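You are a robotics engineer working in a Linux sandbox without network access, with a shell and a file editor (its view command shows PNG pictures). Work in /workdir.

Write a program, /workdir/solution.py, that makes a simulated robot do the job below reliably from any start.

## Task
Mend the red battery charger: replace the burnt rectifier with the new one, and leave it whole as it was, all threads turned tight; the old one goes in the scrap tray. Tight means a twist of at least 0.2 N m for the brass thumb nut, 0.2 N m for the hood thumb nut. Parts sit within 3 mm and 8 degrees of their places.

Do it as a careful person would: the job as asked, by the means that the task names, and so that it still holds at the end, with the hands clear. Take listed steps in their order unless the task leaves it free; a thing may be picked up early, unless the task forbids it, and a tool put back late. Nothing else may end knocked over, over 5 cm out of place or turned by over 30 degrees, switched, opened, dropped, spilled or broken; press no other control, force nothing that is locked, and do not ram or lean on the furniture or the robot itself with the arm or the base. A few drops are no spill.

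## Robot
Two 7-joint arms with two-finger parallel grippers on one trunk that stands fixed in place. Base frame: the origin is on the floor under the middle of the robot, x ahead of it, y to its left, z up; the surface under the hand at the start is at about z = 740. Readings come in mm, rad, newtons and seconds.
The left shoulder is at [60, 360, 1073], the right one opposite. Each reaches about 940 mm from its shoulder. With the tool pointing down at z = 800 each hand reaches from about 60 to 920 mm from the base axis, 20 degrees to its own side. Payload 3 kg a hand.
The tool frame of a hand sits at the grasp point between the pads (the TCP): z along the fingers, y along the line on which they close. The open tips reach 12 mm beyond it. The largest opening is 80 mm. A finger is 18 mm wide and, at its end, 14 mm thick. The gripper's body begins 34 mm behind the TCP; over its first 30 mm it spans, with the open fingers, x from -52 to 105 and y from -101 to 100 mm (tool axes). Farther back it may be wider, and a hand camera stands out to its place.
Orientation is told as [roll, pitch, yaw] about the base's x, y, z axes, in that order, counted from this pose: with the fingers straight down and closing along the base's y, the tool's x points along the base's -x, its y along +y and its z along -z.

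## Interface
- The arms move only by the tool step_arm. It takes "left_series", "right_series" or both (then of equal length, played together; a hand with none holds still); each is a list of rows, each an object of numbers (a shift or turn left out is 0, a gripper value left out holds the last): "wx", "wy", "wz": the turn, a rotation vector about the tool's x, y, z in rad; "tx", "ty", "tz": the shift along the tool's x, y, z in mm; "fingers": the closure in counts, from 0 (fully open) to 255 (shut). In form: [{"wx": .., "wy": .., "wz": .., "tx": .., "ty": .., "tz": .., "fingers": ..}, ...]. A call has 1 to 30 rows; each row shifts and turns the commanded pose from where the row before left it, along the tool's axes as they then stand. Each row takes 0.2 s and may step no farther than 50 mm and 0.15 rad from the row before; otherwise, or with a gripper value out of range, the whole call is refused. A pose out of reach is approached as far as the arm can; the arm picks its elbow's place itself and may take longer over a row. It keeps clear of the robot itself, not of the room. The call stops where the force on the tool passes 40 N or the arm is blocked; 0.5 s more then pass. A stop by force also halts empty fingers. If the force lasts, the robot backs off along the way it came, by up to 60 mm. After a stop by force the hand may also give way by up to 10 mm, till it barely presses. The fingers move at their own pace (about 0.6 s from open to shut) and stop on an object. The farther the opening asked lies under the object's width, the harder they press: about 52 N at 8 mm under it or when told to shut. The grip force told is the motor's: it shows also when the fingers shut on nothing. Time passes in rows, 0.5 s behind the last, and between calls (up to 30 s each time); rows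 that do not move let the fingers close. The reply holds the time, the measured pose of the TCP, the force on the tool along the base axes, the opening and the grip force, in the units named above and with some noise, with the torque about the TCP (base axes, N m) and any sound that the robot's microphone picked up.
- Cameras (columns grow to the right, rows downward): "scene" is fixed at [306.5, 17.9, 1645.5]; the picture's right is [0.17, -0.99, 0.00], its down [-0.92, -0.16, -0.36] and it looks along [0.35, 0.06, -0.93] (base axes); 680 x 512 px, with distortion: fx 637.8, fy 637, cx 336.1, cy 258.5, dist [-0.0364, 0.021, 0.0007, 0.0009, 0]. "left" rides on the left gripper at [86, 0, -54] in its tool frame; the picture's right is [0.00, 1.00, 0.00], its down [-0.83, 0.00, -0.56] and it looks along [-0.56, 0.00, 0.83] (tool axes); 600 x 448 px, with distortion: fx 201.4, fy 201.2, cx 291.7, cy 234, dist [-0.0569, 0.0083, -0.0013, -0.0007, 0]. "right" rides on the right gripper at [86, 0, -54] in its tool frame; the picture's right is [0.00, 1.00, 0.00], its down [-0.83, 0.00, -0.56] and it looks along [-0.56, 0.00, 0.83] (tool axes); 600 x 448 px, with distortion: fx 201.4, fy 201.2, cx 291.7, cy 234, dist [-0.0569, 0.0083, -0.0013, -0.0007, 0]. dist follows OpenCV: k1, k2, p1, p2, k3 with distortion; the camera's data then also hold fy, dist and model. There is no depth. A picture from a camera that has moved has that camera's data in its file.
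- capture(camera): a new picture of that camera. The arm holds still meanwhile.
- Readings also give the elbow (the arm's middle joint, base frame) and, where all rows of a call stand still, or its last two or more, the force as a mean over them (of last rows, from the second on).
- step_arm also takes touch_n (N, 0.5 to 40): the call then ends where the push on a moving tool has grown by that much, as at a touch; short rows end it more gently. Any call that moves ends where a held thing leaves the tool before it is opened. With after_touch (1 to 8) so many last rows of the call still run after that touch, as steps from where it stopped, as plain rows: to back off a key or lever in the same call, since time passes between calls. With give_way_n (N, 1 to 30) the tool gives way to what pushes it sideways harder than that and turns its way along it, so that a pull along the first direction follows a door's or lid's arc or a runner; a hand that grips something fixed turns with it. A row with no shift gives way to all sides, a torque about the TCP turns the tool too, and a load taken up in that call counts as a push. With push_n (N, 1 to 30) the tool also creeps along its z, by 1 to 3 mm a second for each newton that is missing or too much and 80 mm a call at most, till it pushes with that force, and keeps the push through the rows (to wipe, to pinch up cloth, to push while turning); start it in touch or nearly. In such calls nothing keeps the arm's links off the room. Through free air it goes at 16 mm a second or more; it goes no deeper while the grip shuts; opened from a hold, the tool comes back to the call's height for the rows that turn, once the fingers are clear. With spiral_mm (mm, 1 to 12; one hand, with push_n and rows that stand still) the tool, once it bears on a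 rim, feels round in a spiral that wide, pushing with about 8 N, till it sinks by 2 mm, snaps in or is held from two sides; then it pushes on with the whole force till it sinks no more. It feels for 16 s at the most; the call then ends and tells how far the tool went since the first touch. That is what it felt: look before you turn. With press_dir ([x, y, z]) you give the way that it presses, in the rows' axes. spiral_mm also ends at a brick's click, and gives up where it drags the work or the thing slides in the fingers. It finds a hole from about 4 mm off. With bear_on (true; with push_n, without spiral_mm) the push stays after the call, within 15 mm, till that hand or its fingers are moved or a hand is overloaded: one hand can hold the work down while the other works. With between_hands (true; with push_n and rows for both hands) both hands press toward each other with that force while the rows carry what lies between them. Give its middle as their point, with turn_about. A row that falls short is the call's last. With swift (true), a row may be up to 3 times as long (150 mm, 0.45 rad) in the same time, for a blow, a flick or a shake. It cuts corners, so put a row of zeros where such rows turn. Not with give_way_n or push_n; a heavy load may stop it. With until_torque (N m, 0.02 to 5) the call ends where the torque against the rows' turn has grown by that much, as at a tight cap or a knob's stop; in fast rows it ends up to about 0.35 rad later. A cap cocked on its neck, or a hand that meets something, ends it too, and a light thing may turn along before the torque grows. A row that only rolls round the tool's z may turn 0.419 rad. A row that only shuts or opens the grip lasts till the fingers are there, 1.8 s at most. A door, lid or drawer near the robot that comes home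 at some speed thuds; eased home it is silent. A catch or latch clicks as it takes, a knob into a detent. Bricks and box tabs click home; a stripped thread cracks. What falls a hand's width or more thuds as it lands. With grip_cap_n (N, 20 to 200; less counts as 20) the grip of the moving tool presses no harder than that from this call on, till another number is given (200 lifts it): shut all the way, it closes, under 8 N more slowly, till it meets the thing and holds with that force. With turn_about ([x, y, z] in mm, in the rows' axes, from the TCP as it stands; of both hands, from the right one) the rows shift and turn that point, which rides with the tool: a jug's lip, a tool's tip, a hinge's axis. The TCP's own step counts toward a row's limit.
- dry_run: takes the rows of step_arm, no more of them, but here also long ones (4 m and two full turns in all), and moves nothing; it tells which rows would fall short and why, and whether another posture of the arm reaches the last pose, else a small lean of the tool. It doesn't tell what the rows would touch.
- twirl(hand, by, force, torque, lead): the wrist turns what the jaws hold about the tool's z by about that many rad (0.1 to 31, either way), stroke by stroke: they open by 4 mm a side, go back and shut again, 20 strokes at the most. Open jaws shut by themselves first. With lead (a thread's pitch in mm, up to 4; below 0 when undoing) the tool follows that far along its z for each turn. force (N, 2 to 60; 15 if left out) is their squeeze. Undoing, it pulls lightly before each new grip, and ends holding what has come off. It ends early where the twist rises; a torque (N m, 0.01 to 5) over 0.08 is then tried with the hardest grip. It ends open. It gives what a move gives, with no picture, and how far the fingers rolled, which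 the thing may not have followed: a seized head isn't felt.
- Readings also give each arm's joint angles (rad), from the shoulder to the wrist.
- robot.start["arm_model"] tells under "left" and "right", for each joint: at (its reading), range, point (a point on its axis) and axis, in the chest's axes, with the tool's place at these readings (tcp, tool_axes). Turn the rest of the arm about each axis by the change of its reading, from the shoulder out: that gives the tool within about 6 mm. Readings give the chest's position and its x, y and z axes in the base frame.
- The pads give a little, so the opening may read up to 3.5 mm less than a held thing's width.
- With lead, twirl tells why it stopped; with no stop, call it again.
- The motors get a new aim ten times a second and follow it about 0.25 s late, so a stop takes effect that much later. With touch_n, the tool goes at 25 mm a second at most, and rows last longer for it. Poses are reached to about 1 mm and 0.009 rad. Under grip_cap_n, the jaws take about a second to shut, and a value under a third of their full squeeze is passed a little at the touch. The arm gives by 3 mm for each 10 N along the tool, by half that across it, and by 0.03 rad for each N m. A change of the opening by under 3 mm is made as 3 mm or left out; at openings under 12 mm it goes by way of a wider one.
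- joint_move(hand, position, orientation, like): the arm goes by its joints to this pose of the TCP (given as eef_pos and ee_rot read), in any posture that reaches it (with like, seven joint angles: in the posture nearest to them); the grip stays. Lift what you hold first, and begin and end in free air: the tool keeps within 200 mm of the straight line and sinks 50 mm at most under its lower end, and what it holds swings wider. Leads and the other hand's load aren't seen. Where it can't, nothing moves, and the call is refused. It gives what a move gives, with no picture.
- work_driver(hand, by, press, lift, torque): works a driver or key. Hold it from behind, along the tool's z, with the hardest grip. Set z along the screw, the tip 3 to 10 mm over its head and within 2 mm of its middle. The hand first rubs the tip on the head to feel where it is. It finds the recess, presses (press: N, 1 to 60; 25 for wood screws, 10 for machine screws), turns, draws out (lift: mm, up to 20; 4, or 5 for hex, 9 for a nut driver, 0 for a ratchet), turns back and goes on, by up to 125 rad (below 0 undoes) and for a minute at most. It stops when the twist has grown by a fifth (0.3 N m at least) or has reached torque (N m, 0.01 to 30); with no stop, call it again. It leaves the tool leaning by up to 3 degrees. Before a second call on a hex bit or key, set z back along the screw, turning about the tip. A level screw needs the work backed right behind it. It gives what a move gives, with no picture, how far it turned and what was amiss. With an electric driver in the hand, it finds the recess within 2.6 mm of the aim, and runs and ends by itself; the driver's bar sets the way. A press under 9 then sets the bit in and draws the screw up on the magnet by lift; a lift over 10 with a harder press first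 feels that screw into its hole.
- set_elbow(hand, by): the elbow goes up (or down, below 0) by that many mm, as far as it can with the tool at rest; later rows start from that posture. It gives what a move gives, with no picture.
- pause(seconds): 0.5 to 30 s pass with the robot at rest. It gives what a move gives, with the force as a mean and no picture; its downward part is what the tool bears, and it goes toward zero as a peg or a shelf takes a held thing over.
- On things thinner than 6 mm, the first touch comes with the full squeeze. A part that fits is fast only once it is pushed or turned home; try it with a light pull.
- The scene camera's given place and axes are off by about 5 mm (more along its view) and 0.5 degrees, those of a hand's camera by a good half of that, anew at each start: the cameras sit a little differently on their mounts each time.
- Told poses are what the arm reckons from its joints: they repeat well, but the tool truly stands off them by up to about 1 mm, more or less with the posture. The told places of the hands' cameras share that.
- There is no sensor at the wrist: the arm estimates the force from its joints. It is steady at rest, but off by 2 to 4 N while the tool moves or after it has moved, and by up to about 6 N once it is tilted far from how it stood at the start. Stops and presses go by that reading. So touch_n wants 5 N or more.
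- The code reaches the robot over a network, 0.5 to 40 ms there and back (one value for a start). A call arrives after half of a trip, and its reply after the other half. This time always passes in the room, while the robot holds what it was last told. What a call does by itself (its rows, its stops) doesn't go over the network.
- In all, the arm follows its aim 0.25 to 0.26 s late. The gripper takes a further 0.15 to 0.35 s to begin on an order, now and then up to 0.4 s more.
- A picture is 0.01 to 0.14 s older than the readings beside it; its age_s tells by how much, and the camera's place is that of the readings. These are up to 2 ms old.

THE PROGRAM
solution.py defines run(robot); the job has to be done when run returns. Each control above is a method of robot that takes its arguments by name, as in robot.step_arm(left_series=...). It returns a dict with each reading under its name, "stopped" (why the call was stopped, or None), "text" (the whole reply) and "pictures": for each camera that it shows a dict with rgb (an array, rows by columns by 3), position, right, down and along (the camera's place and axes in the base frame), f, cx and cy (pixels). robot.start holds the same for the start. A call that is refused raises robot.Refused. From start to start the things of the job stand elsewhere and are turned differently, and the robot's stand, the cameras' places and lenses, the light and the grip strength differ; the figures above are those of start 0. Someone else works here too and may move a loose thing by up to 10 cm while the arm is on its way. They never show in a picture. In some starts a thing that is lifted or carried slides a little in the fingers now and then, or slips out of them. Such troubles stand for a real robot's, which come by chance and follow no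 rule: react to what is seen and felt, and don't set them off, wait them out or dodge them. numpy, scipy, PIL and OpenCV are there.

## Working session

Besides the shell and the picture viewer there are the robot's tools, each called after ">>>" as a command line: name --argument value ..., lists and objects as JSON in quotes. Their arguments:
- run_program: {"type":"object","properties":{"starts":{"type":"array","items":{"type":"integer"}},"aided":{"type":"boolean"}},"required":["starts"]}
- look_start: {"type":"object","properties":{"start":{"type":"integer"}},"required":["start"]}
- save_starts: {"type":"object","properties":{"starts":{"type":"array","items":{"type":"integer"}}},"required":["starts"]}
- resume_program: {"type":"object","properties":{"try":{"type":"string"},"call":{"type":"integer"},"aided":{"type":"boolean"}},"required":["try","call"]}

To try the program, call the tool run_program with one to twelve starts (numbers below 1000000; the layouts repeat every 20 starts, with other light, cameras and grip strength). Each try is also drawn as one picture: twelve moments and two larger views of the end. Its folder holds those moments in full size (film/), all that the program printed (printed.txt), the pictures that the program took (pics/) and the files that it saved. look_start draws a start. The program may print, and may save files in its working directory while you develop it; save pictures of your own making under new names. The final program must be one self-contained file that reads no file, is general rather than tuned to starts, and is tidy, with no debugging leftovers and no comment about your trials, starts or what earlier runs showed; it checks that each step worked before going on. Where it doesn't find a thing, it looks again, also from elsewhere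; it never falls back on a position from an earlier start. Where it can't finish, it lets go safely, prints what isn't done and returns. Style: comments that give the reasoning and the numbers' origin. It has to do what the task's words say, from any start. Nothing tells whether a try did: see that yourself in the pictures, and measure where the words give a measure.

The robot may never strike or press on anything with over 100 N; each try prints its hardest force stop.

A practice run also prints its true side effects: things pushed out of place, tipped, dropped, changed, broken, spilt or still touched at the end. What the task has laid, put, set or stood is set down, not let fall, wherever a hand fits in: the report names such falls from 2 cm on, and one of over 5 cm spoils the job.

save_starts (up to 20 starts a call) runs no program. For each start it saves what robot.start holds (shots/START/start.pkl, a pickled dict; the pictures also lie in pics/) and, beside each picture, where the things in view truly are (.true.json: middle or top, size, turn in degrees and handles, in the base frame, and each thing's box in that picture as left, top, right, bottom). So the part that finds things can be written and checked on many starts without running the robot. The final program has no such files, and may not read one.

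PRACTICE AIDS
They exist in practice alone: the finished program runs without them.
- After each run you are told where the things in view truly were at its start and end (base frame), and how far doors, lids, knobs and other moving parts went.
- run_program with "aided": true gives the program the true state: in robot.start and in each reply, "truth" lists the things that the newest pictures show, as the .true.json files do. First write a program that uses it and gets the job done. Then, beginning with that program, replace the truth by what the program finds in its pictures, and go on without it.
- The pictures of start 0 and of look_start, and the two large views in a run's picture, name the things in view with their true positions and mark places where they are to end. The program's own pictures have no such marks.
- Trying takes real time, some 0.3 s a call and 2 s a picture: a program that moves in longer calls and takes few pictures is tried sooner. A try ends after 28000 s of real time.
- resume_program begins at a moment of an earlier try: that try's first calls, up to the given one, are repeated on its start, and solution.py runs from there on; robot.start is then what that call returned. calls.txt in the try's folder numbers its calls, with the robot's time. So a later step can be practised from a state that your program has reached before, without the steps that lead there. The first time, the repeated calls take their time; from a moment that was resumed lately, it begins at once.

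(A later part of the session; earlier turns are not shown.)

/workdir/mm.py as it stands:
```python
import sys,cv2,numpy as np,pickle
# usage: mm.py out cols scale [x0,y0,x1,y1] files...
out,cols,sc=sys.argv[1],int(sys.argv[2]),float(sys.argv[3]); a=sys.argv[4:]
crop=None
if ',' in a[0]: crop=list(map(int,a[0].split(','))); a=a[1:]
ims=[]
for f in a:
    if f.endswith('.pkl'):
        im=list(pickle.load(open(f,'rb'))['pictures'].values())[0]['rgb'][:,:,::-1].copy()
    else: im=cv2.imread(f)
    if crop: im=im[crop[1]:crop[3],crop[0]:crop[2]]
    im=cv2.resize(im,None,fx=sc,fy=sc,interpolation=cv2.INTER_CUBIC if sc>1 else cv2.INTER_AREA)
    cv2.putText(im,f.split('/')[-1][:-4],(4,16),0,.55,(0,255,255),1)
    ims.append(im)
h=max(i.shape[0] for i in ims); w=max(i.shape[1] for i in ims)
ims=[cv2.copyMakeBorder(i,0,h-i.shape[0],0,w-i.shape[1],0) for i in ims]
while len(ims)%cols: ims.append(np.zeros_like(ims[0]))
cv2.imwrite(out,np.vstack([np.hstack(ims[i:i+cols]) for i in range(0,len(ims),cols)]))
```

>>> run_program --starts '[0]'

```text
start 0: the program ran to its end; ended at 63 s after 54 calls; force stops 0; side effects: none; picture: runs/005_start0/film.png
truly, at the start (base frame, mm): new rectifier middle [723.0, -65.0, 762.0], turned -90.0 degrees; charger hood middle [673.0, 120.0, 816.0], turned -90.0 degrees; hood thumb nut middle [631.0, 190.0, 846.0], turned -90.0 degrees; hood thumb nut middle [715.0, 50.0, 846.0], turned -90.0 degrees; scrap top [621.0, -65.0, 753.0], turned -90.0 degrees; lead plate pack middle [638.0, -208.0, 803.0], turned -90.0 degrees; lead plate pack middle [638.0, -270.0, 803.0], turned -90.0 degrees; lead plate pack middle [638.0, -332.0, 803.0], turned -90.0 degrees; lead plate pack middle [758.0, -208.0, 803.0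], turned -90.0 degrees; lead plate pack middle [758.0, -270.0, 803.0], turned -90.0 degrees; lead plate pack middle [758.0, -332.0, 803.0], turned -90.0 degrees; plate stand middle [698.0, -270.0, 751.0], turned -90.0 degrees; scrap tray middle [621.0, -65.0, 759.0], turned -90.0 degrees; charger chassis middle [667.0, 120.0, 801.0], turned -90.0 degrees; folded blue t-shirt middle [742.0, 528.0, 769.0], turned -89.0 degrees; folded blue t-shirt middle [749.0, 531.0, 749.0], turned -91.0 degrees
truly, at the end (base frame, mm): new rectifier middle [723.0, -65.0, 762.0], turned -90.0 degrees; charger hood middle [673.0, 120.0, 816.0], turned -90.0 degrees; hood thumb nut middle [631.0, 190.0, 846.0], turned -90.0 degrees; hood thumb nut middle [715.0, 50.0, 846.0], turned -90.0 degrees; scrap top [621.0, -65.0, 753.0], turned -90.0 degrees; charger chassis middle [667.0, 120.0, 801.0], turned -90.0 degrees; repair board middle [673.0, 100.0, 750.0], turned -90.0 degrees; lead plate pack middle [638.0, -208.0, 803.0], turned -90.0 degrees; lead plate pack middle [638.0, -270.0, 803.0], turned -90.0 degrees; charger leaflet middle [928.0, 84.0, 873.0], turned -83.0 degrees; lead plate pack middle [638.0, -332.0, 803.0], turned -90.0 degrees; scrap tray middle [621.0, -65.0, 759.0], turned -90.0 degrees; lead plate pack middle [758.0, -208.0, 803.0], turned -90.0 degrees; lead plate pack middle [758.0, -270.0, 803.0], turned -90.0 degrees; lead plate pack middle [758.0, -332.0, 803.0], turned -90.0 degrees; plate stand middle [698.0, -270.0, 751.0], turned -90.0 degrees
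, -0.2, 0.2]
d [-10.4  15.1 -17.7] 2 4 err [ 0.   0.4 -0.4] [0.0, 0.0, 0.0] [-0.8, -0.5, 1.0]
d [0.3 0.  0. ] 1 0 err [ 0.6  0.7 -0.4] [0.0, 0.0, 0.0] [-0.5, -0.3, 1.3]
d [0.3 0.  0. ] 1 0 err [ 0.3  0.7 -0.4] [0.0, 0.0, 0.0] [-0.5, -0.2, 1.2]
d [0.3 0.  0. ] 1 0 err [ 0.   0.7 -0.3] [0.0, 0.0, 0.0] [-0.3, -0.1, 1.3]
d [0.3 0.  0. ] 1 0 err [-0.3  0.7 -0.4] [0.0, 0.0, 0.0] [-0.6, -0.3, 1.2]
d [0.3 0.  0. ] 1 0 err [ 0.1  0.5 -0.7] [0.0, 0.0, 0.0] [-0.4, -0.1, 1.1]
d [0.3 0.  0. ] 1 0 err [-0.2  0.4 -0.7] [0.0, 0.0, 0.0] [-0.2, -0.2, 0.9]
d [0.3 0.  0. ] 1 0 err [-0.5  0.4 -0.7] [0.0, 0.0, 0.0] [-0.2, -0.1, 1.2]
d [0.3 0.  0. ] 1 0 err [ 0.2  0.9 -0.6] [0.0, 0.0, 0.0] [-0.5, 0.0, 0.9]
d [ 0.  -0.3  0. ] 1 0 err [ 0.2  1.2 -0.6] [0.0, 0.0, 0.0] [-0.3, 0.1, 1.0]
d [ 0.  -0.3  0. ] 1 0 err [ 0.5  0.5 -0.5] [0.0, 0.0, 0.0] [-0.4, 0.0, 0.9]
d [ 0.  -0.3  0. ] 1 0 err [ 0.6  0.8 -0.6] [0.0, 0.0, 0.0] [-0.4, 0.0, 1.0]
d [ 0.  -0.3  0. ] 1 0 err [ 0.6  1.1 -0.6] [0.0, 0.0, 0.0] [-0.4, 0.2, 1.1]
d [ 0.  -0.3  0. ] 1 0 err [ 0.6  1.4 -0.6] [0.0, 0.0, 0.0] [-0.5, 0.0, 1.0]
d [ 0.  -0.3  0. ] 1 0 err [ 0.5  0.6 -0.5] [0.0, 0.0, 0.0] [-0.1, 0.1, 0.7]
d [ 0.  -0.3  0. ] 1 0 err [ 0.5  1.  -0.5] [0.0, 0.0, 0.0] [-0.4, 0.3, 0.9]
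d [ 0.  -0.3  0. ] 1 0 err [ 0.5  1.3 -0.5] [0.0, 0.0, 0.0] [-0.3, 0.3, 0.7]
d [ 0.  0. -1.] 1 0 err [0.4 0.1 0.1] [0.0, 0.0, 0.0] [-0.1, -0.5, 0.7]
d [ 0.  0. -1.] 1 0 err [-0.2  0.6 -0.4] [0.0, 0.0, 0.0] [-0.5, -0.5, 0.6]
d [ 0.  0. -1.] 1 0 err [-0.2  0.6 -0.8] [0.0, 0.0, 0.0] [-0.9, -0.3, 0.7]
d [ 0.  0. -1.] 1 0 err [-0.2  0.6 -0.5] [0.0, 0.0, 0.0] [-0.8, -0.4, 1.0]
d [ 0.  0. -1.] 1 0 err [ 0.   0.6 -0.5] [0.0, 0.0, 0.0] [-0.6, -0.1, 0.7]
d [ 0.  0. -1.] 1 0 err [-0.1  0.6 -0.5] [0.0, 0.0, 0.0] [-0.6, 0.4, 0.5]
d [ 0.  0. -5.] 5 0 err [-0.2  0.6 -0.1] [0.0, 0.0, 0.0] [-0.3, -0.8, 1.0]
d [ 0.  0. -5.] 5 0 err [-0.1  0.4 -0. ] [0.0, 0.0, 0.0] [0.0, 0.1, 1.3]
d [ 0.  0. -5.] 5 0 err [ 0.4  0.5 -0.2] [0.0, 0.0, 0.0] [-0.2, -0.4, 1.1]
d [ 0.  0. -5.] 5 0 err [ 0.4  0.5 -0. ] [0.0, 0.0, 0.0] [-0.7, 0.8, 1.5]
d [ 0.  0. -5.] 5 0 err [ 0.6  0.3 -0.1] [0.0, 0.0, 0.0] [-0.1, 0.1, 1.5]
d [ 0.  0. -5.] 5 0 err [ 0.5  0.3 -0.1] [0.0, 0.0, 0.0] [-0.2, -0.1, 0.9]
d [ 0.  0. 10.] 10 0 err [ 0.5  0.5 -0.4] [0.0, 0.0, 0.0] [-0.5, -0.5, -0.6]
d [ 0.  0. 10.] 10 0 err [ 0.5  0.6 -0.6] [0.0, 0.0, 0.0] [0.1, 0.4, 0.0]
d [ 0.  0. 10.] 10 0 err [ 0.1  0.5 -0.2] [0.0, 0.0, 0.0] [0.6, 0.0, 0.7]
d [ 0.  0. 10.] 10 0 err [-0.2  0.5 -0.5] [0.0, 0.0, 0.0] [0.3, 0.4, 0.7]
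```

```bash
cd /workdir; cat $(ls -d runs/* | tail -1)/printed.txt | head -32| cut -c1-150 
```

```text
go[650, 150, 950] t 2.7 [649.8, 151.0, 950.1] [0.0, 0.0, 0.0] F [-0.6, -0.7, 0.0] T [-0.1, -0.1, 0.1] w 80.1 0.0 stop None
d [0. 0. 0.] 1 0 err [-0.2 -0.1  0. ] [0.0, 0.0, 0.0] [-0.8, -0.6, 0.0]
d [0. 0. 0.] 1 0 err [-0.2  0.  -0.1] [0.0, 0.0, 0.0] [-0.6, -0.6, 0.1]
d [0. 0. 0.] 1 0 err [-0.2  0.   0. ] [0.0, 0.0, 0.0] [-0.6, -0.7, 0.2]
d [  5.5  -9.2 -18.4] 2 0 err [-0.4  0.4 -0.4] [0.0, 0.0, 0.0] [-0.4, -0.1, -0.4]
d [-19.3  12.5  16.5] 2 0 err [-0.   0.1 -0.1] [-0.002, -0.002, 0.0] [-0.5, -0.7, 0.6]
d [4.3 9.2 1.7] 2 0 err [0.4 1.1 0. ] [0.0, 0.0, 0.002] [-1.0, -0.8, 1.9]
d [ 17.4  12.6 -19.9] 2 0 err [0.1 0.8 0.1] [0.0, 0.0, 0.0] [-0.5, -0.7, 1.8]
d [ 14.3 -18.7   9.2] 2 0 err [ 0.1  0.3 -1. ] [0.0, 0.002, 0.0] [0.6, 0.3, 0.3]
d [-13.   14.5   1.7] 2 0 err [-0.3  0.6  0.3] [-0.002, 0.0, 0.0] [0.0, -1.2, -0.6]
d [ -8.   -3.1 -18.9] 2 0 err [0.3 0.5 0.1] [0.0, 0.0, 0.0] [0.2, 0.3, 0.1]
d [-15.    6.8   5.9] 2 0 err [ 0.1  0.5 -0.3] [0.0, 0.0, 0.0] [0.7, -0.3, -0.1]
d [ 4.6 -4.7 19.9] 2 0 err [-0.   0.7 -0.3] [0.0, 0.0, 0.0] [-1.2, -0.3, -0.6]
d [19.2  7.4  6. ] 2 0 err [ 0.2  0.5 -0.3] [0.0, 0.002, 0.0] [-0.9, -1.3, -0.5]
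d [  7.5  -4.4 -14.6] 2 0 err [ 0.1  0.7 -0.3] [0.0, 0.0, 0.0] [-0.1, 0.0, 0.3]
d [ 8.9  1.  -7.6] 2 0 err [0.3 0.4 0.1] [0.0, 0.0, 0.0] [-0.1, 0.2, 1.0]
d [-0.6 15.6 17.4] 2 4 err [-0.1  0.9 -0.3] [0.0, 0.0, 0.0] [-0.6, -0.6, -0.6]
d [-5.7  2.9 -7.1] 2 4 err [-0.2  0.4 -0. ] [0.0, 0.0, 0.0] [0.6, 0.0, -0.2]
d [ 3.8 -6.5 -4.3] 2 4 err [ 0.   1.1 -0.1] [0.0, 0.0, 0.0] [-0.3, -0.2, 0.3]
d [ 15.6 -10.9   4.9] 2 4 err [0.  0.7 0.2] [0.0, 0.0, 0.0] [-1.6, 0.0, 0.6]
d [-16.6  13.3  11.5] 2 4 err [-0.   0.9 -0.7] [0.0, 0.0, 0.0] [-0.6, -0.2, 0.2]
d [-10.4  15.1 -17.7] 2 4 err [ 0.   0.4 -0.4] [0.0, 0.0, 0.0] [-0.8, -0.5, 1.0]
d [0.3 0.  0. ] 1 0 err [ 0.6  0.7 -0.4] [0.0, 0.0, 0.0] [-0.5, -0.3, 1.3]
d [0.3 0.  0. ] 1 0 err [ 0.3  0.7 -0.4] [0.0, 0.0, 0.0] [-0.5, -0.2, 1.2]
d [0.3 0.  0. ] 1 0 err [ 0.   0.7 -0.3] [0.0, 0.0, 0.0] [-0.3, -0.1, 1.3]
d [0.3 0.  0. ] 1 0 err [-0.3  0.7 -0.4] [0.0, 0.0, 0.0] [-0.6, -0.3, 1.2]
d [0.3 0.  0. ] 1 0 err [ 0.1  0.5 -0.7] [0.0, 0.0, 0.0] [-0.4, -0.1, 1.1]
d [0.3 0.  0. ] 1 0 err [-0.2  0.4 -0.7] [0.0, 0.0, 0.0] [-0.2, -0.2, 0.9]
d [0.3 0.  0. ] 1 0 err [-0.5  0.4 -0.7] [0.0, 0.0, 0.0] [-0.2, -0.1, 1.2]
d [0.3 0.  0. ] 1 0 err [ 0.2  0.9 -0.6] [0.0, 0.0, 0.0] [-0.5, 0.0, 0.9]
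d [ 0.  -0.3  0. ] 1 0 err [ 0.2  1.2 -0.6] [0.0, 0.0, 0.0] [-0.3, 0.1, 1.0]
d [ 0.  -0.3  0. ] 1 0 err [ 0.5  0.5 -0.5] [0.0, 0.0, 0.0] [-0.4, 0.0, 0.9]
```

```bash
cd /workdir; cat > dev/base.py <<'E'
import numpy as np, cv2, pickle, json
from scipy.spatial.transform import Rotation as Rot
R0=np.diag([-1.,1.,-1.])
def rot(yaw,pitch=0.,roll=0.): return Rot.from_euler('xyz',[roll,pitch,yaw]).as_matrix()@R0
class Arm:
    def __init__(s,robot,hand):
        s.r=robot; s.h=hand; s.last=robot.start
        if hand+'_eef_pos' not in s.last: s.last=robot.pause(seconds=0.5)
        s.sync()
    def sync(s): s.cp,s.cR=s.p,s.R
    def upd(s,o,tag=''):
        s.last=o; h=s.h
        if tag or o['stopped']:
            print(tag,'t',o['t'],o[h+'_eef_pos'],o[h+'_ee_rot'],'F',s.F.tolist(),'T',o[h+'_wrist_torque'],'w',o[h+'_width'],o[h+'_grip_force'],o['stopped'] or '')
        ex=[l for l in o['text'].split('\n') if not l.startswith(('left_','right_','chest','t:','stopped')) and 'joints allow' not in l]
        if ex: print('    ',ex)
        return o
    @property
    def F(s): return np.array(s.last.get(s.h+'_mean force',s.last[s.h+'_ft_force']))
    @property
    def p(s): return np.array(s.last[s.h+'_eef_pos'],float)
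    @property
    def R(s): return Rot.from_euler('xyz',s.last[s.h+'_ee_rot']).as_matrix()@R0
    def step(s,rows,tag='',**k):
        rows=[{a:(float(b) if a!='fingers' else b) for a,b in r.items()} for r in rows]
        o=s.upd(s.r.step_arm(**{s.h+'_series':rows},**k),tag)
        if o['stopped'] or 'push_n' in k or 'give_way_n' in k: s.sync()
        else:
            for r in rows:
                s.cp=s.cp+s.cR@[r.get(a,0) for a in('tx','ty','tz')]
                s.cR=s.cR@Rot.from_rotvec([r.get(a,0) for a in('wx','wy','wz')]).as_matrix()
        return o
    def rows(s,p,R,mm=40,rad=0.14,fingers=None):
        p0,Ra=s.cp,s.cR
        w=Rot.from_matrix(Ra.T@R).as_rotvec(); d=np.array(p,float)-p0
        n=int(max(1,np.ceil(np.linalg.norm(d)/mm),np.ceil(np.linalg.norm(w)/rad)))
        out=[]
        for i in range(n):
            t=(Ra@Rot.from_rotvec(w*i/n).as_matrix()).T@d/n
            r=dict(tx=t[0],ty=t[1],tz=t[2],wx=w[0]/n,wy=w[1]/n,wz=w[2]/n)
            if fingers is not None: r['fingers']=fingers
            out.append(r)
        return out
    def go(s,p,R=None,mm=40,w=None,tag='',**k):
        if R is None: R=s.cR
        rows=s.rows(p,R,mm,fingers=None if w is None else cnt(w))
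        for i in range(0,len(rows),30): o=s.step(rows[i:i+30],tag,**k)
        return o
    def settle(s,p,R):
        p=np.array(p,float)
        for i in range(6):
            e=p-s.p; w=Rot.from_matrix(R@s.R.T).as_rotvec()
            if np.linalg.norm(e)<0.45 and np.linalg.norm(w)<0.006: break
            s.go(s.cp+0.7*e,Rot.from_rotvec(0.6*w).as_matrix()@s.cR)
    def grip(s,w,tag='',**k): return s.step([{'fingers':cnt(w)}],tag,**k)
    def cap(s,name,cam=None):
        o=s.r.capture(camera=cam or s.h); o=dict(o); o['p']=s.p; o['R']=s.R; o['w']=s.last[s.h+'_width']
        pickle.dump(o,open(name+'.pkl','wb'))
        return o
    def roll(s,a,dz=0):
        n=int(np.ceil(abs(a)/0.41)); return [{'wz':a/n,'tz':-dz/n}]*n
    def unscrew(s,xy,z,y0=-3.3,S=3.4,op=35,pitch=0.7,lift=12):
        s.go([*xy,z+45],rot(0),w=op); s.step(s.roll(-y0)); s.go([*xy,z+lift],rot(y0)); s.settle([*xy,z+lift],rot(y0))
        for k in range(30):
            dz=pitch*S/6.283
            s.step([{'tz':lift/2}]*2+[{'fingers':255}]+s.roll(-S,dz)+[{}]); z0=s.p[2]
            s.step([{'tz':-2},{}],'pull%d'%k)
            if s.p[2]-z0>1.0:
                s.step([{'tz':-5}]*6,'up'); return
            s.step([{'tz':2},{'fingers':cnt(op)},{'tz':-lift}]+s.roll(S))
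    def put(s,p,R,op,safe=930):
        s.go([*s.cp[:2],safe]); s.go([*p[:2],safe],R); s.go([*p[:2],p[2]+8]); s.go([*p[:2],p[2]-6],mm=2,touch_n=5,tag='put')
        s.grip(op); s.go(s.cp+[0,0,60])
def cnt(w): return int(round(255*(1-w/80)))
def truth(o,names=('nut','hood','chassis','board','rect','sink'),full=False):
    print('   TRUTH',' | '.join('%s %s y%s t%s'%(x['name'],x['centre'],x['yaw'],x['tilt'])+(str(x['size'])+str(x['foot_top_z']) if full else '') for x in o.get('truth') or [] if (full or any(k in x['name'] for k in names)) and 'centre' in x and 'lead' not in x['name']))
E
cat > dev/e5.py <<'E'
def run(robot):
    L=Arm(robot,'left')
    H=np.array([673,120.])
    L.unscrew(H+[-42,70],853); L.cap('n1_held')
    L.put([*(H+[-190,150]),754],rot(0),45); truth(L.cap('n1_put'))
    L.go([*L.cp[:2],930])
    L.unscrew(H+[42,-70],853); L.cap('n2_held')
    L.put([*(H+[-190,90]),754],rot(0),45); truth(L.cap('n2_put'))
    L.go([*L.cp[:2],930]); L.go([*H,930],rot(0)); L.cap('hood_a')
    L.go([*H,930],rot(-1.5708),w=45); L.cap('hood_b')
    L.go([*H,868],mm=15);L.settle([*H,868],rot(-1.5708)); L.grip(0,'hoodgrip'); L.step([{}]*3,'rest'); L.cap('hood_c')
    L.go([*H,878],mm=2); L.step([{}]*3,'rest')
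    L.go([*H,990],mm=10); L.step([{}]*3,'rest'); truth(L.cap('hood_up'),full=True); L.cap('hood_up_s','scene')
    L.put([*(H+[-230,-80]),868-19],rot(-1.5708),45,safe=990); truth(L.cap('hood_put'))
    L.go([*L.cp[:2],960])
    L.go([*(H+[0,-30]),930],rot(0),w=80); truth(L.cap('in_a'),full=True)
    L.go([*(H+[30,-30]),880],rot(0)); truth(L.cap('in_b'))
    L.go([*(H+[0,-30]),880],rot(1.5708)); truth(L.cap('in_c'))
    L.go([*(H+[0,-30]),880],rot(0)); L.go([*(H+[0,-30]),880],rot(-1.5708)); truth(L.cap('in_d'))
    L.go([*(H+[-100,300]),1000],rot(0)); truth(L.cap('in_s','scene'),full=True)
E
cat dev/base.py dev/e5.py > solution.py
```

```text
(no output)
```

>>> run_program --starts '[0]' --aided true

```text
start 0: the program ran to its end; ended at 270 s after 134 calls; force stops 0; side effects: none; picture: runs/006_start0/film.png
truly, at the start (base frame, mm): new rectifier middle [723.0, -65.0, 762.0], turned -90.0 degrees; charger hood middle [673.0, 120.0, 816.0], turned -90.0 degrees; hood thumb nut middle [631.0, 190.0, 846.0], turned -90.0 degrees; hood thumb nut middle [715.0, 50.0, 846.0], turned -90.0 degrees; scrap top [621.0, -65.0, 753.0], turned -90.0 degrees; lead plate pack middle [638.0, -208.0, 803.0], turned -90.0 degrees; lead plate pack middle [638.0, -270.0, 803.0], turned -90.0 degrees; lead plate pack middle [638.0, -332.0, 803.0], turned -90.0 degrees; lead plate pack middle [758.0, -208.0, 803.0], turned -90.0 degrees; lead plate pack middle [758.0, -270.0, 803.0], turned -90.0 degrees; lead plate pack middle [758.0, -332.0, 803.0], turned -90.0 degrees; plate stand middle [698.0, -270.0, 751.0], turned -90.0 degrees; scrap tray middle [621.0, -65.0, 759.0], turned -90.0 degrees; charger chassis middle [667.0, 120.0, 801.0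], turned -90.0 degrees; folded blue t-shirt middle [742.0, 528.0, 769.0], turned -89.0 degrees; folded blue t-shirt middle [749.0, 531.0, 749.0], turned -91.0 degrees
truly, at the end (base frame, mm): new rectifier middle [723.0, -65.0, 762.0], turned -90.0 degrees; heat sink middle [673.0, 84.0, 810.0], turned -90.0 degrees; charger hood middle [443.0, 39.0, 797.0], turned -90.0 degrees; brass thumb nut middle [673.0, 84.0, 827.0], turned -90.0 degrees; hood thumb nut middle [480.0, 268.0, 747.0], turned 81.0 degrees; hood thumb nut middle [483.0, 209.0, 747.0], turned 81.0 degrees; burnt rectifier middle [673.0, 84.0, 790.0], turned -90.0 degrees; scrap top [621.0, -65.0, 753.0], turned -90.0 degrees; folded blue t-shirt middle [742.0, 528.0, 769.0], turned -89.0 degrees; lead plate pack middle [638.0, -208.0, 803.0], turned -90.0 degrees; lead plate pack middle [638.0, -270.0, 803.0], turned -90.0 degrees; lead plate pack middle [638.0, -332.0, 803.0], turned -90.0 degrees; folded blue t-shirt middle [749.0, 531.0, 749.0], turned -91.0 degrees; lead plate pack middle [758.0, -208.0, 803.0], turned -90.0 degrees; lead plate pack middle [758.0, -270.0, 803.0], turned -90.0 degrees; lead plate pack middle [758.0, -332.0, 803.0], turned -90.0 degrees
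0] y81.0 t0[26.0, 26.0, 14.0][740.0, 754.0] | burnt rectifier [673.0, 84.0, 790.0] y-90.0 t0[32.0, 32.0, 21.0][780.0, 801.0] | charger chassis [667.0, 120.0, 801.0] y-90.0 t0[168.0, 134.0, 105.0][749.0, 854.0] | repair board [673.0, 100.0, 750.0] y-90.0 t0[460.0, 210.0, 21.0][740.0, 761.0] | scrap tray [621.0, -65.0, 759.0] y-90.0 t0[100.0, 80.0, 20.0][749.0, 769.0] | charger leaflet [928.0, 84.0, 873.0] y-83.0 t0[420.0, 193.0, 265.0][740.0, 1005.0]
   TRUTH new rectifier [723.0, -65.0, 762.0] y-90.0 t0 | heat sink [673.0, 84.0, 810.0] y-90.0 t0 | charger hood [443.0, 39.0, 797.0] y-90.0 t0 | brass thumb nut [673.0, 84.0, 827.0] y-90.0 t0 | hood thumb nut [480.0, 268.0, 747.0] y81.0 t0 | hood thumb nut [483.0, 209.0, 747.0] y81.0 t0 | burnt rectifier [673.0, 84.0, 790.0] y-90.0 t0 | charger chassis [667.0, 120.0, 801.0] y-90.0 t0 | repair board [673.0, 100.0, 750.0] y-90.0 t0
   TRUTH new rectifier [723.0, -65.0, 762.0] y-90.0 t0 | heat sink [673.0, 84.0, 810.0] y-90.0 t0 | charger hood [443.0, 39.0, 797.0] y-90.0 t0 | brass thumb nut [673.0, 84.0, 827.0] y-90.0 t0 | hood thumb nut [480.0, 268.0, 747.0] y81.0 t0 | hood thumb nut [483.0, 209.0, 747.0] y81.0 t0 | burnt rectifier [673.0, 84.0, 790.0] y-90.0 t0 | charger chassis [667.0, 120.0, 801.0] y-90.0 t0 | repair board [673.0, 100.0, 750.0] y-90.0 t0
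   TRUTH new rectifier [723.0, -65.0, 762.0] y-90.0 t0 | heat sink [673.0, 84.0, 810.0] y-90.0 t0 | charger hood [443.0, 39.0, 797.0] y-90.0 t0 | brass thumb nut [673.0, 84.0, 827.0] y-90.0 t0 | hood thumb nut [480.0, 268.0, 747.0] y81.0 t0 | hood thumb nut [483.0, 209.0, 747.0] y81.0 t0 | burnt rectifier [673.0, 84.0, 790.0] y-90.0 t0 | charger chassis [667.0, 120.0, 801.0] y-90.0 t0 | repair board [673.0, 100.0, 750.0] y-90.0 t0
   TRUTH new rectifier [723.0, -65.0, 762.0] y-90.0 t0[32.0, 32.0, 21.0][752.0, 773.0] | heat sink [673.0, 84.0, 810.0] y-90.0 t0[42.0, 42.0, 19.0][801.0, 820.0] | charger hood [443.0, 39.0, 797.0] y-90.0 t0[176.0, 124.0, 114.0][740.0, 854.0] | brass thumb nut [673.0, 84.0, 827.0] y-90.0 t0[26.0, 26.0, 14.0][820.0, 834.0] | hood thumb nut [480.0, 268.0, 747.0] y81.0 t0[26.0, 26.0, 14.0][740.0, 754.0] | hood thumb nut [483.0, 209.0, 747.0] y81.0 t0[26.0, 26.0, 14.0][740.0, 754.0] | burnt rectifier [673.0, 84.0, 790.0] y-90.0 t0[32.0, 32.0, 21.0][780.0, 801.0] | folded blue t-shirt [742.0, 528.0, 769.0] y-89.0 t0[286.0, 372.0, 20.0][756.0, 781.0] | folded blue t-shirt [749.0, 531.0, 749.0] y-91.0 t0[286.0, 372.0, 20.0][736.0, 762.0]
```

```bash
cd /workdir; d=$(ls -d runs/* | tail -1); cat $d/printed.txt | cut -c1-700 | head -48; cd $d; python3 ../../mm.py ../../tmp/a.png 2 1.4 in_a.pkl in_b.pkl in_c.pkl in_d.pkl
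```

```text
pull0 t 12.1 [631.5, 190.2, 852.9] [-0.007, -0.002, 0.103] F [4.3, -0.8, -4.5] T [-0.23, 0.02, 0.16] w 24.6 52.0 
pull1 t 20.3 [631.5, 190.5, 853.1] [-0.005, 0.003, 0.106] F [4.2, -1.3, -2.0] T [-0.32, 0.14, 0.12] w 23.3 51.8 
pull2 t 28.2 [631.2, 190.6, 852.6] [-0.004, 0.0, 0.103] F [1.0, -1.0, -5.3] T [-0.09, -0.03, 0.11] w 24.9 52.2 
pull3 t 36.4 [631.4, 190.5, 853.8] [-0.005, -0.004, 0.101] F [3.6, -1.4, -1.8] T [-0.08, -0.11, -0.07] w 24.6 52.0 
pull4 t 44.6 [631.3, 190.5, 853.4] [0.0, 0.0, 0.101] F [2.9, -1.1, -0.4] T [-0.08, -0.1, 0.02] w 23.3 51.9 
pull5 t 52.8 [630.9, 190.6, 853.2] [-0.002, 0.002, 0.103] F [0.7, -0.5, -2.8] T [-0.04, 0.0, 0.0] w 24.9 52.4 
pull6 t 61.0 [630.9, 191.0, 853.8] [0.002, 0.002, 0.1] F [0.2, -1.0, -1.3] T [-0.14, -0.02, 0.0] w 24.9 51.9 
pull7 t 69.5 [631.2, 190.6, 853.3] [0.0, 0.0, 0.102] F [0.8, 0.4, -0.9] T [-0.15, -0.01, 0.1] w 23.3 52.2 
pull8 t 77.6 [630.8, 190.5, 853.6] [-0.002, -0.002, 0.098] F [-0.1, -0.4, -1.8] T [-0.21, -0.09, 0.14] w 24.6 52.0 
pull9 t 85.6 [631.4, 190.6, 853.2] [-0.004, -0.004, 0.103] F [3.3, -1.2, -1.4] T [-0.05, -0.04, 0.07] w 24.6 52.3 
pull10 t 93.8 [631.3, 190.7, 853.7] [-0.001, -0.001, 0.108] F [4.5, 0.1, -1.1] T [-0.23, 0.05, -0.03] w 23.3 51.5 
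pull11 t 101.9 [630.8, 191.0, 854.5] [-0.003, -0.002, 0.099] F [-0.8, -0.1, -0.2] T [-0.14, -0.15, 0.05] w 24.6 52.1 
up t 103.7 [630.8, 189.9, 884.8] [-0.003, -0.002, 0.099] F [-1.3, 0.3, 0.6] T [-0.1, 0.08, -0.05] w 24.6 52.3 
put t 109.4 [482.4, 270.5, 751.9] [0.002, 0.0, 0.002] F [0.4, 1.3, 0.4] T [-0.16, -0.05, 0.07] w 24.6 51.8 stopped in row 6 (left hand): the force on the tool changed by as much as was asked; the commanded pose now lies on the row's line, as far along as the tool got
   TRUTH new rectifier [723.0, -65.0, 762.0] y-90.0 t0 | charger hood [672.0, 120.0, 816.0] y-90.0 t0 | hood thumb nut [480.0, 268.0, 747.0] y81.0 t0 | hood thumb nut [714.0, 50.0, 846.0] y-90.0 t0 | charger chassis [666.0, 120.0, 801.0] y-90.0 t0 | repair board [673.0, 100.0, 750.0] y-90.0 t0
pull0 t 123.2 [714.2, 50.0, 853.9] [0.011, 0.005, 0.099] F [-2.7, 0.0, -2.1] T [0.09, 0.05, 0.09] w 24.6 52.2 
pull1 t 131.3 [714.0, 49.9, 854.6] [0.0, 0.002, 0.103] F [-3.6, 0.7, -0.1] T [-0.03, -0.1, 0.15] w 23.3 51.9 
pull2 t 139.6 [713.9, 50.1, 854.2] [0.0, 0.0, 0.107] F [-3.5, -0.1, -1.5] T [-0.01, -0.15, 0.05] w 24.6 52.3 
pull3 t 147.6 [715.0, 50.0, 853.8] [-0.002, 0.0, 0.099] F [-1.4, 0.8, -1.8] T [-0.14, -0.18, 0.06] w 24.6 52.1 
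pull4 t 155.7 [714.6, 50.0, 854.5] [-0.002, -0.002, 0.101] F [0.9, -0.2, -0.9] T [-0.18, 0.14, 0.06] w 23.3 51.8 
pull5 t 163.8 [714.4, 50.1, 854.5] [-0.004, -0.004, 0.096] F [0.2, 0.5, -2.1] T [-0.24, -0.05, 0.07] w 24.9 52.5 
pull6 t 172.0 [714.7, 50.0, 854.5] [-0.003, -0.002, 0.099] F [0.9, -0.8, -0.7] T [-0.06, 0.06, 0.16] w 24.9 52.3 
pull7 t 180.2 [714.7, 49.9, 854.2] [0.003, 0.0, 0.103] F [-0.2, -1.5, -0.5] T [0.0, -0.05, 0.11] w 23.3 52.1 
pull8 t 187.9 [714.3, 50.0, 854.7] [-0.005, 0.004, 0.105] F [-3.9, 1.2, -1.3] T [-0.3, -0.14, 0.06] w 24.6 51.9 
pull9 t 196.1 [714.6, 49.8, 853.9] [0.0, -0.002, 0.1] F [0.5, -1.1, -3.0] T [-0.07, 0.0, 0.0] w 24.6 51.7 
pull10 t 204.1 [714.6, 49.9, 854.6] [-0.002, -0.003, 0.099] F [1.7, -1.4, -2.3] T [0.0, 0.09, 0.01] w 23.3 52.2 
pull11 t 211.8 [715.1, 50.0, 855.9] [0.0, -0.001, 0.096] F [0.0, 0.2, -0.3] T [-0.1, 0.04, 0.02] w 24.6 52.7 
up t 213.6 [715.3, 50.4, 885.1] [0.0, -0.001, 0.096] F [0.4, -0.2, -0.1] T [-0.21, 0.07, -0.13] w 24.6 52.2 
put t 220.0 [483.3, 210.1, 752.1] [0.0, -0.002, -0.004] F [-0.2, -0.5, 0.9] T [-0.05, 0.06, 0.03] w 24.6 51.7 stopped in row 5 (left hand): the force on the tool changed by as much as was asked; the commanded pose now lies on the row's line, as far along as the tool got
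   TRUTH new rectifier [723.0, -65.0, 762.0] y-90.0 t0 | charger hood [673.0, 120.0, 816.0] y-90.0 t0 | hood thumb nut [480.0, 268.0, 747.0] y81.0 t0 | hood thumb nut [483.0, 209.0, 747.0] y81.0 t0 | charger chassis [667.0, 120.0, 801.0] y-90.0 t0 | repair board [673.0, 100.0, 750.0] y-90.0 t0
hoodgrip t 236.3 [672.8, 120.4, 868.1] [-0.002, 0.0, -1.569] F [0.19, -0.4, 0.59] T [-0.15, 0.02, 0.09] w 13.9 52.0 
rest t 237.4 [672.8, 120.4, 868.1] [-0.002, 0.0, -1.569] F [0.0, -0.4, 0.63] T [-0.11, 0.05, 0.11] w 13.9 51.1 
rest t 240.2 [673.2, 120.6, 877.3] [-0.002, 0.0, -1.569] F [0.05, -0.07, -2.7] T [-0.13, 0.04, 0.03] w 13.9 51.7 
rest t 244.2 [672.9, 120.8, 988.7] [-0.002, 0.0, -1.569] F [-0.4, -0.98, -2.31] T [-0.03, -0.06, -0.08] w 13.9 51.2 
   TRUTH new rectifier [723.0, -65.0, 762.0] y-90.0 t0[32.0, 32.0, 21.0][752.0, 773.0] | charger hood [673.0, 121.0, 937.0] y-90.0 t0[176.0, 124.0, 114.0][880.0, 994.0] | hood thumb nut [480.0, 268.0, 747.0] y81.0 t0[26.0, 26.0, 14.0][740.0, 754.0] | hood thumb nut [483.0, 209.0, 747.0] y81.0 t0[26.0, 26.0, 14.0][740.0, 754.0] | charger chassis [667.0, 120.0, 801.0] y-90.0 t0[168.0, 134.0, 105.0][749.0, 854.0] | repair board [673.0, 100.0, 750.0] y-90.0 t0[460.0, 210.0, 21.0][740.0, 761.0] | charger leaflet [928.0, 84.0, 873.0] y-83.0 t0[420.0, 193.0, 265.0][740.0, 1005.0] | scrap tray [621.0, -65.0, 759.0] y-90.0 t0[100.0, 80.0, 20.0][749.0, 769.0] | plate stand [698.0, -270.0, 751.0] y-90.
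put t 250.2 [443.6, 39.5, 849.2] [-0.002, 0.0, -1.569] F [0.0, 0.3, -2.8] T [-0.17, 0.08, 0.12] w 13.9 52.2 stopped in row 6 (left hand): the force on the tool changed by as much as was asked; the commanded pose now lies on the row's line, as far along as the tool got
   TRUTH new rectifier [723.0, -65.0, 762.0] y-90.0 t0 | heat sink [673.0, 84.0, 810.0] y-90.0 t0 | charger hood [443.0, 39.0, 797.0] y-90.0 t0 | brass thumb nut [673.0, 84.0, 827.0] y-90.0 t0 | hood thumb nut [480.0, 268.0, 747.0] y81.0 t0 | hood thumb nut [483.0, 209.0, 747.0] y81.0 t0 | burnt rectifier [673.0, 84.0, 790.0] y-90.0 t0 | charger chassis [667.0, 120.0, 801.0] y-90.0 t0 | repair board [673.0, 100.0, 750.0] y-90.0 t0
   TRUTH new rectifier [723.0, -65.0, 762.0] y-90.0 t0[32.0, 32.0, 21.0][752.0, 773.0] | heat sink [673.0, 84.0, 810.0] y-90.0 t0[42.0, 42.0, 19.0][801.0, 820.0] | charger hood [443.0, 39.0, 797.0] y-90.0 t0[176.0, 124.0, 114.0][740.0, 854.0] | brass thumb nut [673.0, 84.0, 827.0] y-90.0 t0[26.0, 26.0, 14.0][820.0, 834.0] | hood thumb nut [480.0, 268.0, 747.0] y81.0 t0[26.0, 26.0, 14.0][740.0, 754.0] | hood thumb nut [483.0, 209.0, 747.0] y81.0 t0[26.0, 26.0, 14.0][740.0, 754.0] | burnt rectifier [673.0, 84.0, 790.0] y-90.0 t0[32.0, 32.0, 21.0][780.0, 801.0] | charger chassis [667.0, 120.0, 801.0] y-90.0 t0[168.0, 134.0, 105.0][749.0, 854.0] | repair board [673.0, 100.0, 750.0] y-90.0 t0[460
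   TRUTH new rectifier [723.0, -65.0, 762.0] y-90.0 t0 | heat sink [673.0, 84.0, 810.0] y-90.0 t0 | charger hood [443.0, 39.0, 797.0] y-90.0 t0 | brass thumb nut [673.0, 84.0, 827.0] y-90.0 t0 | hood thumb nut [480.0, 268.0, 747.0] y81.0 t0 | hood thumb nut [483.0, 209.0, 747.0] y81.0 t0 | burnt rectifier [673.0, 84.0, 790.0] y-90.0 t0 | charger chassis [667.0, 120.0, 801.0] y-90.0 t0 | repair board [673.0, 100.0, 750.0] y-90.0 t0
   TRUTH new rectifier [723.0, -65.0, 762.0] y-90.0 t0 | heat sink [673.0, 84.0, 810.0] y-90.0 t0 | charger hood [443.0, 39.0, 797.0] y-90.0 t0 | brass thumb nut [673.0, 84.0, 827.0] y-90.0 t0 | hood thumb nut [480.0, 268.0, 747.0] y81.0 t0 | hood thumb nut [483.0, 209.0, 747.0] y81.0 t0 | burnt rectifier [673.0, 84.0, 790.0] y-90.0 t0 | charger chassis [667.0, 120.0, 801.0] y-90.0 t0 | repair board [673.0, 100.0, 750.0] y-90.0 t0
   TRUTH new rectifier [723.0, -65.0, 762.0] y-90.0 t0 | heat sink [673.0, 84.0, 810.0] y-90.0 t0 | charger hood [443.0, 39.0, 797.0] y-90.0 t0 | brass thumb nut [673.0, 84.0, 827.0] y-90.0 t0 | hood thumb nut [480.0, 268.0, 747.0] y81.0 t0 | hood thumb nut [483.0, 209.0, 747.0] y81.0 t0 | burnt rectifier [673.0, 84.0, 790.0] y-90.0 t0 | charger chassis [667.0, 120.0, 801.0] y-90.0 t0 | repair board [673.0, 100.0, 750.0] y-90.0 t0
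   TRUTH new rectifier [723.0, -65.0, 762.0] y-90.0 t0[32.0, 32.0, 21.0][752.0, 773.0] | heat sink [673.0, 84.0, 810.0] y-90.0 t0[42.0, 42.0, 19.0][801.0, 820.0] | charger hood [443.0, 39.0, 797.0] y-90.0 t0[176.0, 124.0, 114.0][740.0, 854.0] | brass thumb nut [673.0, 84.0, 827.0] y-90.0 t0[26.0, 26.0, 14.0][820.0, 834.0] | hood thumb nut [480.0, 268.0, 747.0] y81.0 t0[26.0, 26.0, 14.0][740.0, 754.0] | hood thumb nut [483.0, 209.0, 747.0] y81.0 t0[26.0, 26.0, 14.0][740.0, 754.0] | burnt rectifier [673.0, 84.0, 790.0] y-90.0 t0[32.0, 32.0, 21.0][780.0, 801.0] | folded blue t-shirt [742.0, 528.0, 769.0] y-89.0 t0[286.0, 372.0, 20.0][756.0, 781.0] | folded blue t-shirt [749.0, 531.0, 749.0] y-9
```

View /workdir/tmp/a.png

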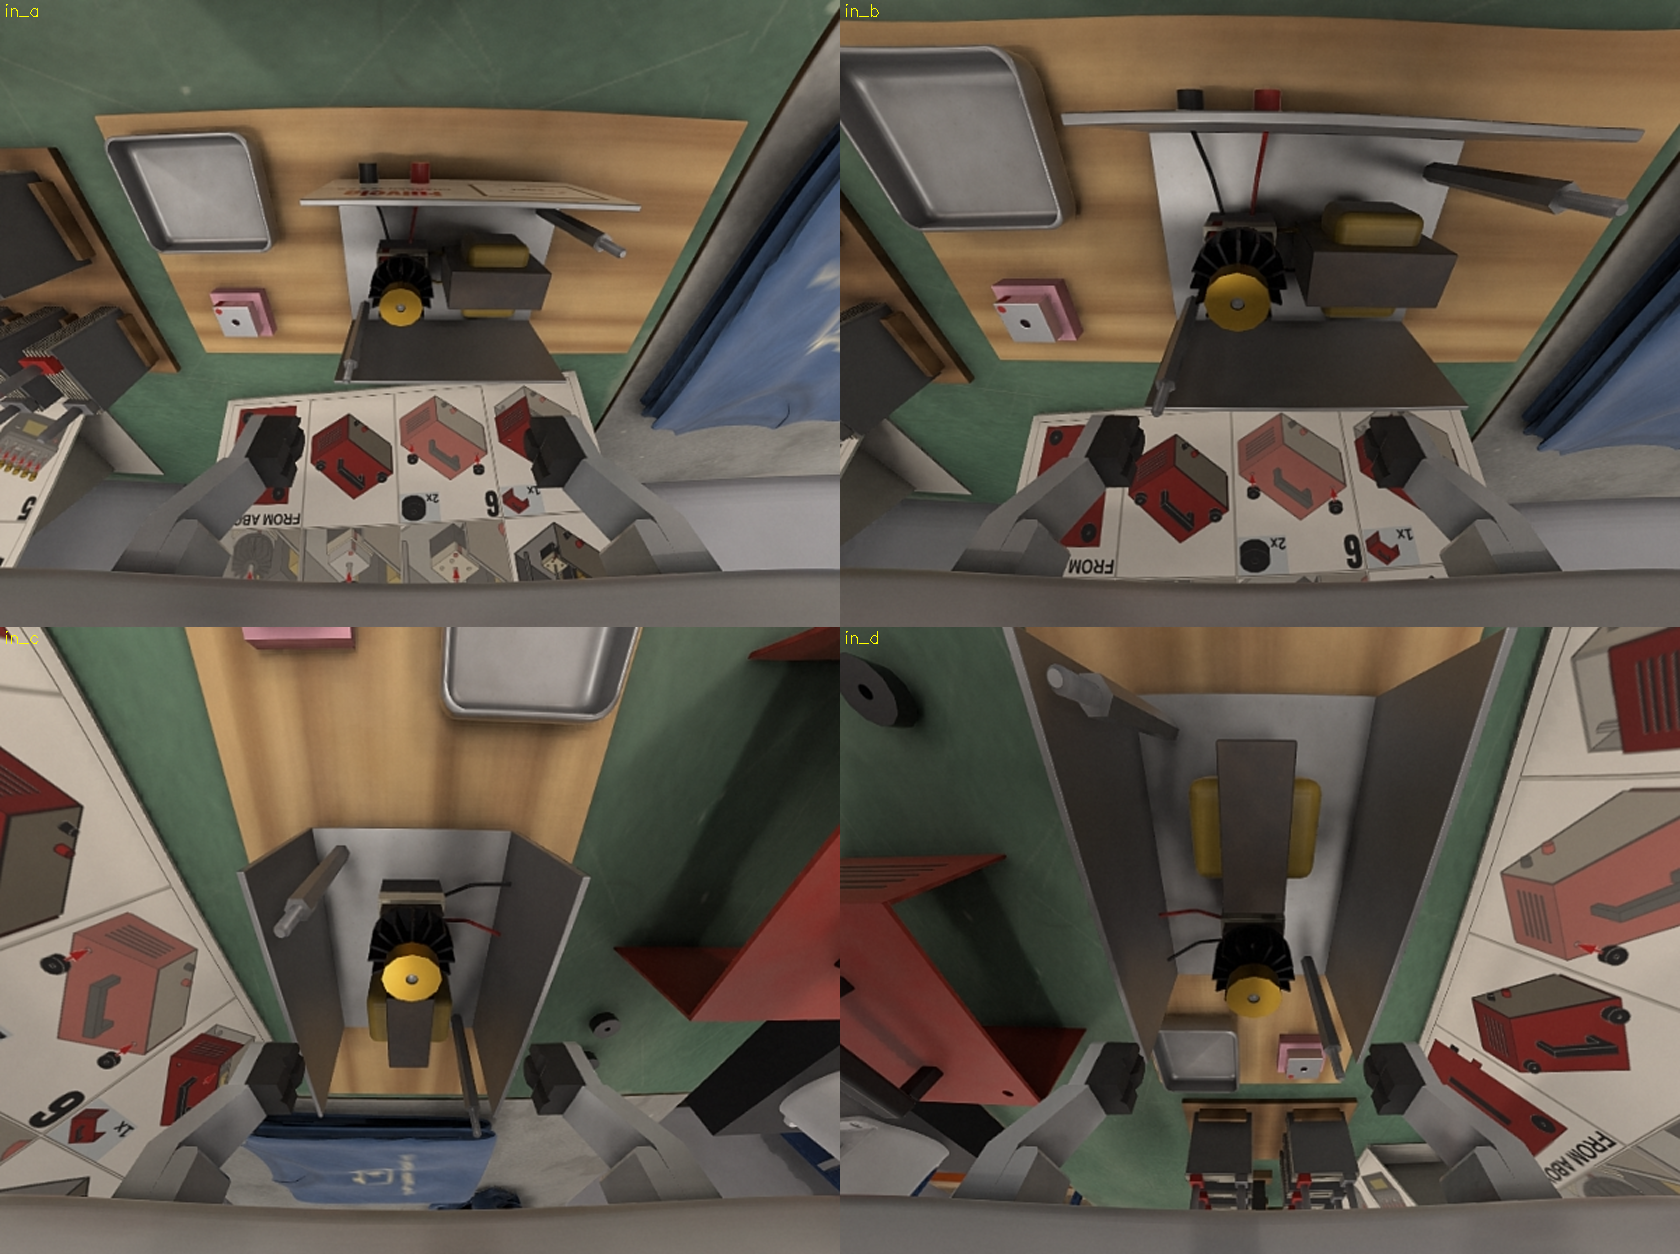

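```bash
cd /workdir; cat > dev/cam.py <<'E'
import numpy as np, cv2, pickle
class Cam:
    def __init__(s,pic):
        s.pic=pic; s.rgb=pic['rgb']; s.c=np.array(pic['position'],float)
        A=np.array([pic['right'],pic['down'],pic['along']],float); u,_,v=np.linalg.svd(A); s.A=u@v
        s.K=np.array([[pic['f'],0,pic['cx']],[0,pic['fy'],pic['cy']],[0,0,1.]]); s.d=np.array(pic['dist'],float)
    def proj(s,P):
        q=(np.atleast_2d(P)-s.c)@s.A.T
        return cv2.projectPoints(q.astype(float),np.zeros(3),np.zeros(3),s.K,s.d)[0].reshape(-1,2)
    def ray(s,uv):
        n=cv2.undistortPointsIter(np.array(uv,float).reshape(-1,1,2),s.K,s.d,None,None,(3,30,1e-9)).reshape(-1,2)
        return np.c_[n,np.ones(len(n))]@s.A
    def onz(s,uv,z):
        r=s.ray(uv); return s.c+r*((z-s.c[2])/r[:,2])[:,None]
def load(f):
    o=pickle.load(open(f,'rb')); c=Cam(list(o['pictures'].values())[0]); c.o=o; return c
def tri(obs):
    M=np.zeros((3,3)); b=np.zeros(3)
    for c,uv in obs:
        r=c.ray([uv])[0]; r/=np.linalg.norm(r); Q=np.eye(3)-np.outer(r,r); M+=Q; b+=Q@c.c
    p=np.linalg.solve(M,b); return p,[np.round(c.proj(p)[0]-uv,1) for c,uv in obs]
def zoom(c,box,sc,lines=(),gamma=1.0,grid=20):
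    x0,y0,x1,y1=box
    im=c.rgb[y0:y1,x0:x1,::-1]; im=(255*(im/255.)**gamma).astype(np.uint8)
    im=cv2.resize(im,None,fx=sc,fy=sc,interpolation=cv2.INTER_CUBIC)
    for L in lines:
        uv=(c.proj(L)-[x0,y0]+0.5)*sc-0.5
        cv2.polylines(im,[np.round(uv*16).astype(np.int32)],False,(255,255,0),1,cv2.LINE_AA,4)
    if grid:
        for x in range((x0//grid+1)*grid,x1,grid):
            X=int((x-x0+.5)*sc); cv2.line(im,(X,0),(X,8),(0,255,255)); cv2.putText(im,str(x),(X-12,20),0,.4,(0,255,255))
        for y in range((y0//grid+1)*grid,y1,grid):
            Y=int((y-y0+.5)*sc); cv2.line(im,(0,Y),(8,Y),(0,255,255)); cv2.putText(im,str(y),(10,Y+4),0,.4,(0,255,255))
    return im
def circ(c,r,z,n=48):
    a=np.linspace(0,2*np.pi,n); return np.c_[c[0]+r*np.cos(a),c[1]+r*np.sin(a),np.full(n,z)]
def seg(a,b,n=12): return np.linspace(a,b,n)
def rect(x0,x1,y0,y1,z): 
    P=[(x0,y0,z),(x1,y0,z),(x1,y1,z),(x0,y1,z),(x0,y0,z)]
    return np.vstack([seg(P[i],P[i+1]) for i in range(4)])
def box(x0,x1,y0,y1,z0,z1): return [rect(x0,x1,y0,y1,z0),rect(x0,x1,y0,y1,z1)]+[seg((x,y,z0),(x,y,z1)) for x in(x0,x1) for y in(y0,y1)]
E
cat > tmp/m1.py <<'E'
import sys; sys.path.insert(0,'dev')
from cam import *
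d='runs/006_start0/'
b,dd,c,a=[load(d+n+'.pkl') for n in('in_b','in_d','in_c','in_a')]
# transformer top corners
k=1/1.4
print(tri([(b,((1309-840)*k,255*k)),(dd,((1288-840)*k,(912-627)*k))]))
print(tri([(b,((1457-840)*k,255*k)),(dd,((1217-840)*k,(741-627)*k))]))
print(tri([(b,((1437-840)*k,307*k)),(dd,((1296-840)*k,(741-627)*k))]))
print('nut',tri([(b,((1237-840)*k,303*k)),(dd,((1253-840)*k,(998-627)*k)),(c,(411*k,(979-627)*k)),(a,(400*k,307*k))]))
H=np.array([673,120,0.])
L=[circ((673,84),13,834),circ((673,84),21,820),circ((715,50),2.5,854),circ((631,190),2.5,854),rect(611,614,36,204,836),rect(732,735,36,204,836)]
cv2.imwrite('tmp/a.png',np.vstack([np.hstack([zoom(b,(200,60,460,310),3,L,0.6),zoom(c,(160,110,420,360),3,L,0.6)])]))
E
python3 tmp/m1.py
```

```text
(array([679.72572902, 117.94711529, 800.09129469]), [array([-6.5, 19.5]), array([-18.9,  -7.3])])
(array([660.78958136, 184.66337923, 812.9262463 ]), [array([-2.4,  2.1]), array([-3.2, -2.2])])
(array([687.71281954, 184.76486009, 814.06952546]), [array([-2.1,  2.2]), array([-3.5, -2.6])])
nut (array([673.13116959,  85.62148911, 834.74117071]), [array([-1.9,  0.8]), array([-3.2, -1.2]), array([-2.8,  0.9]), array([0., 0.])])
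```

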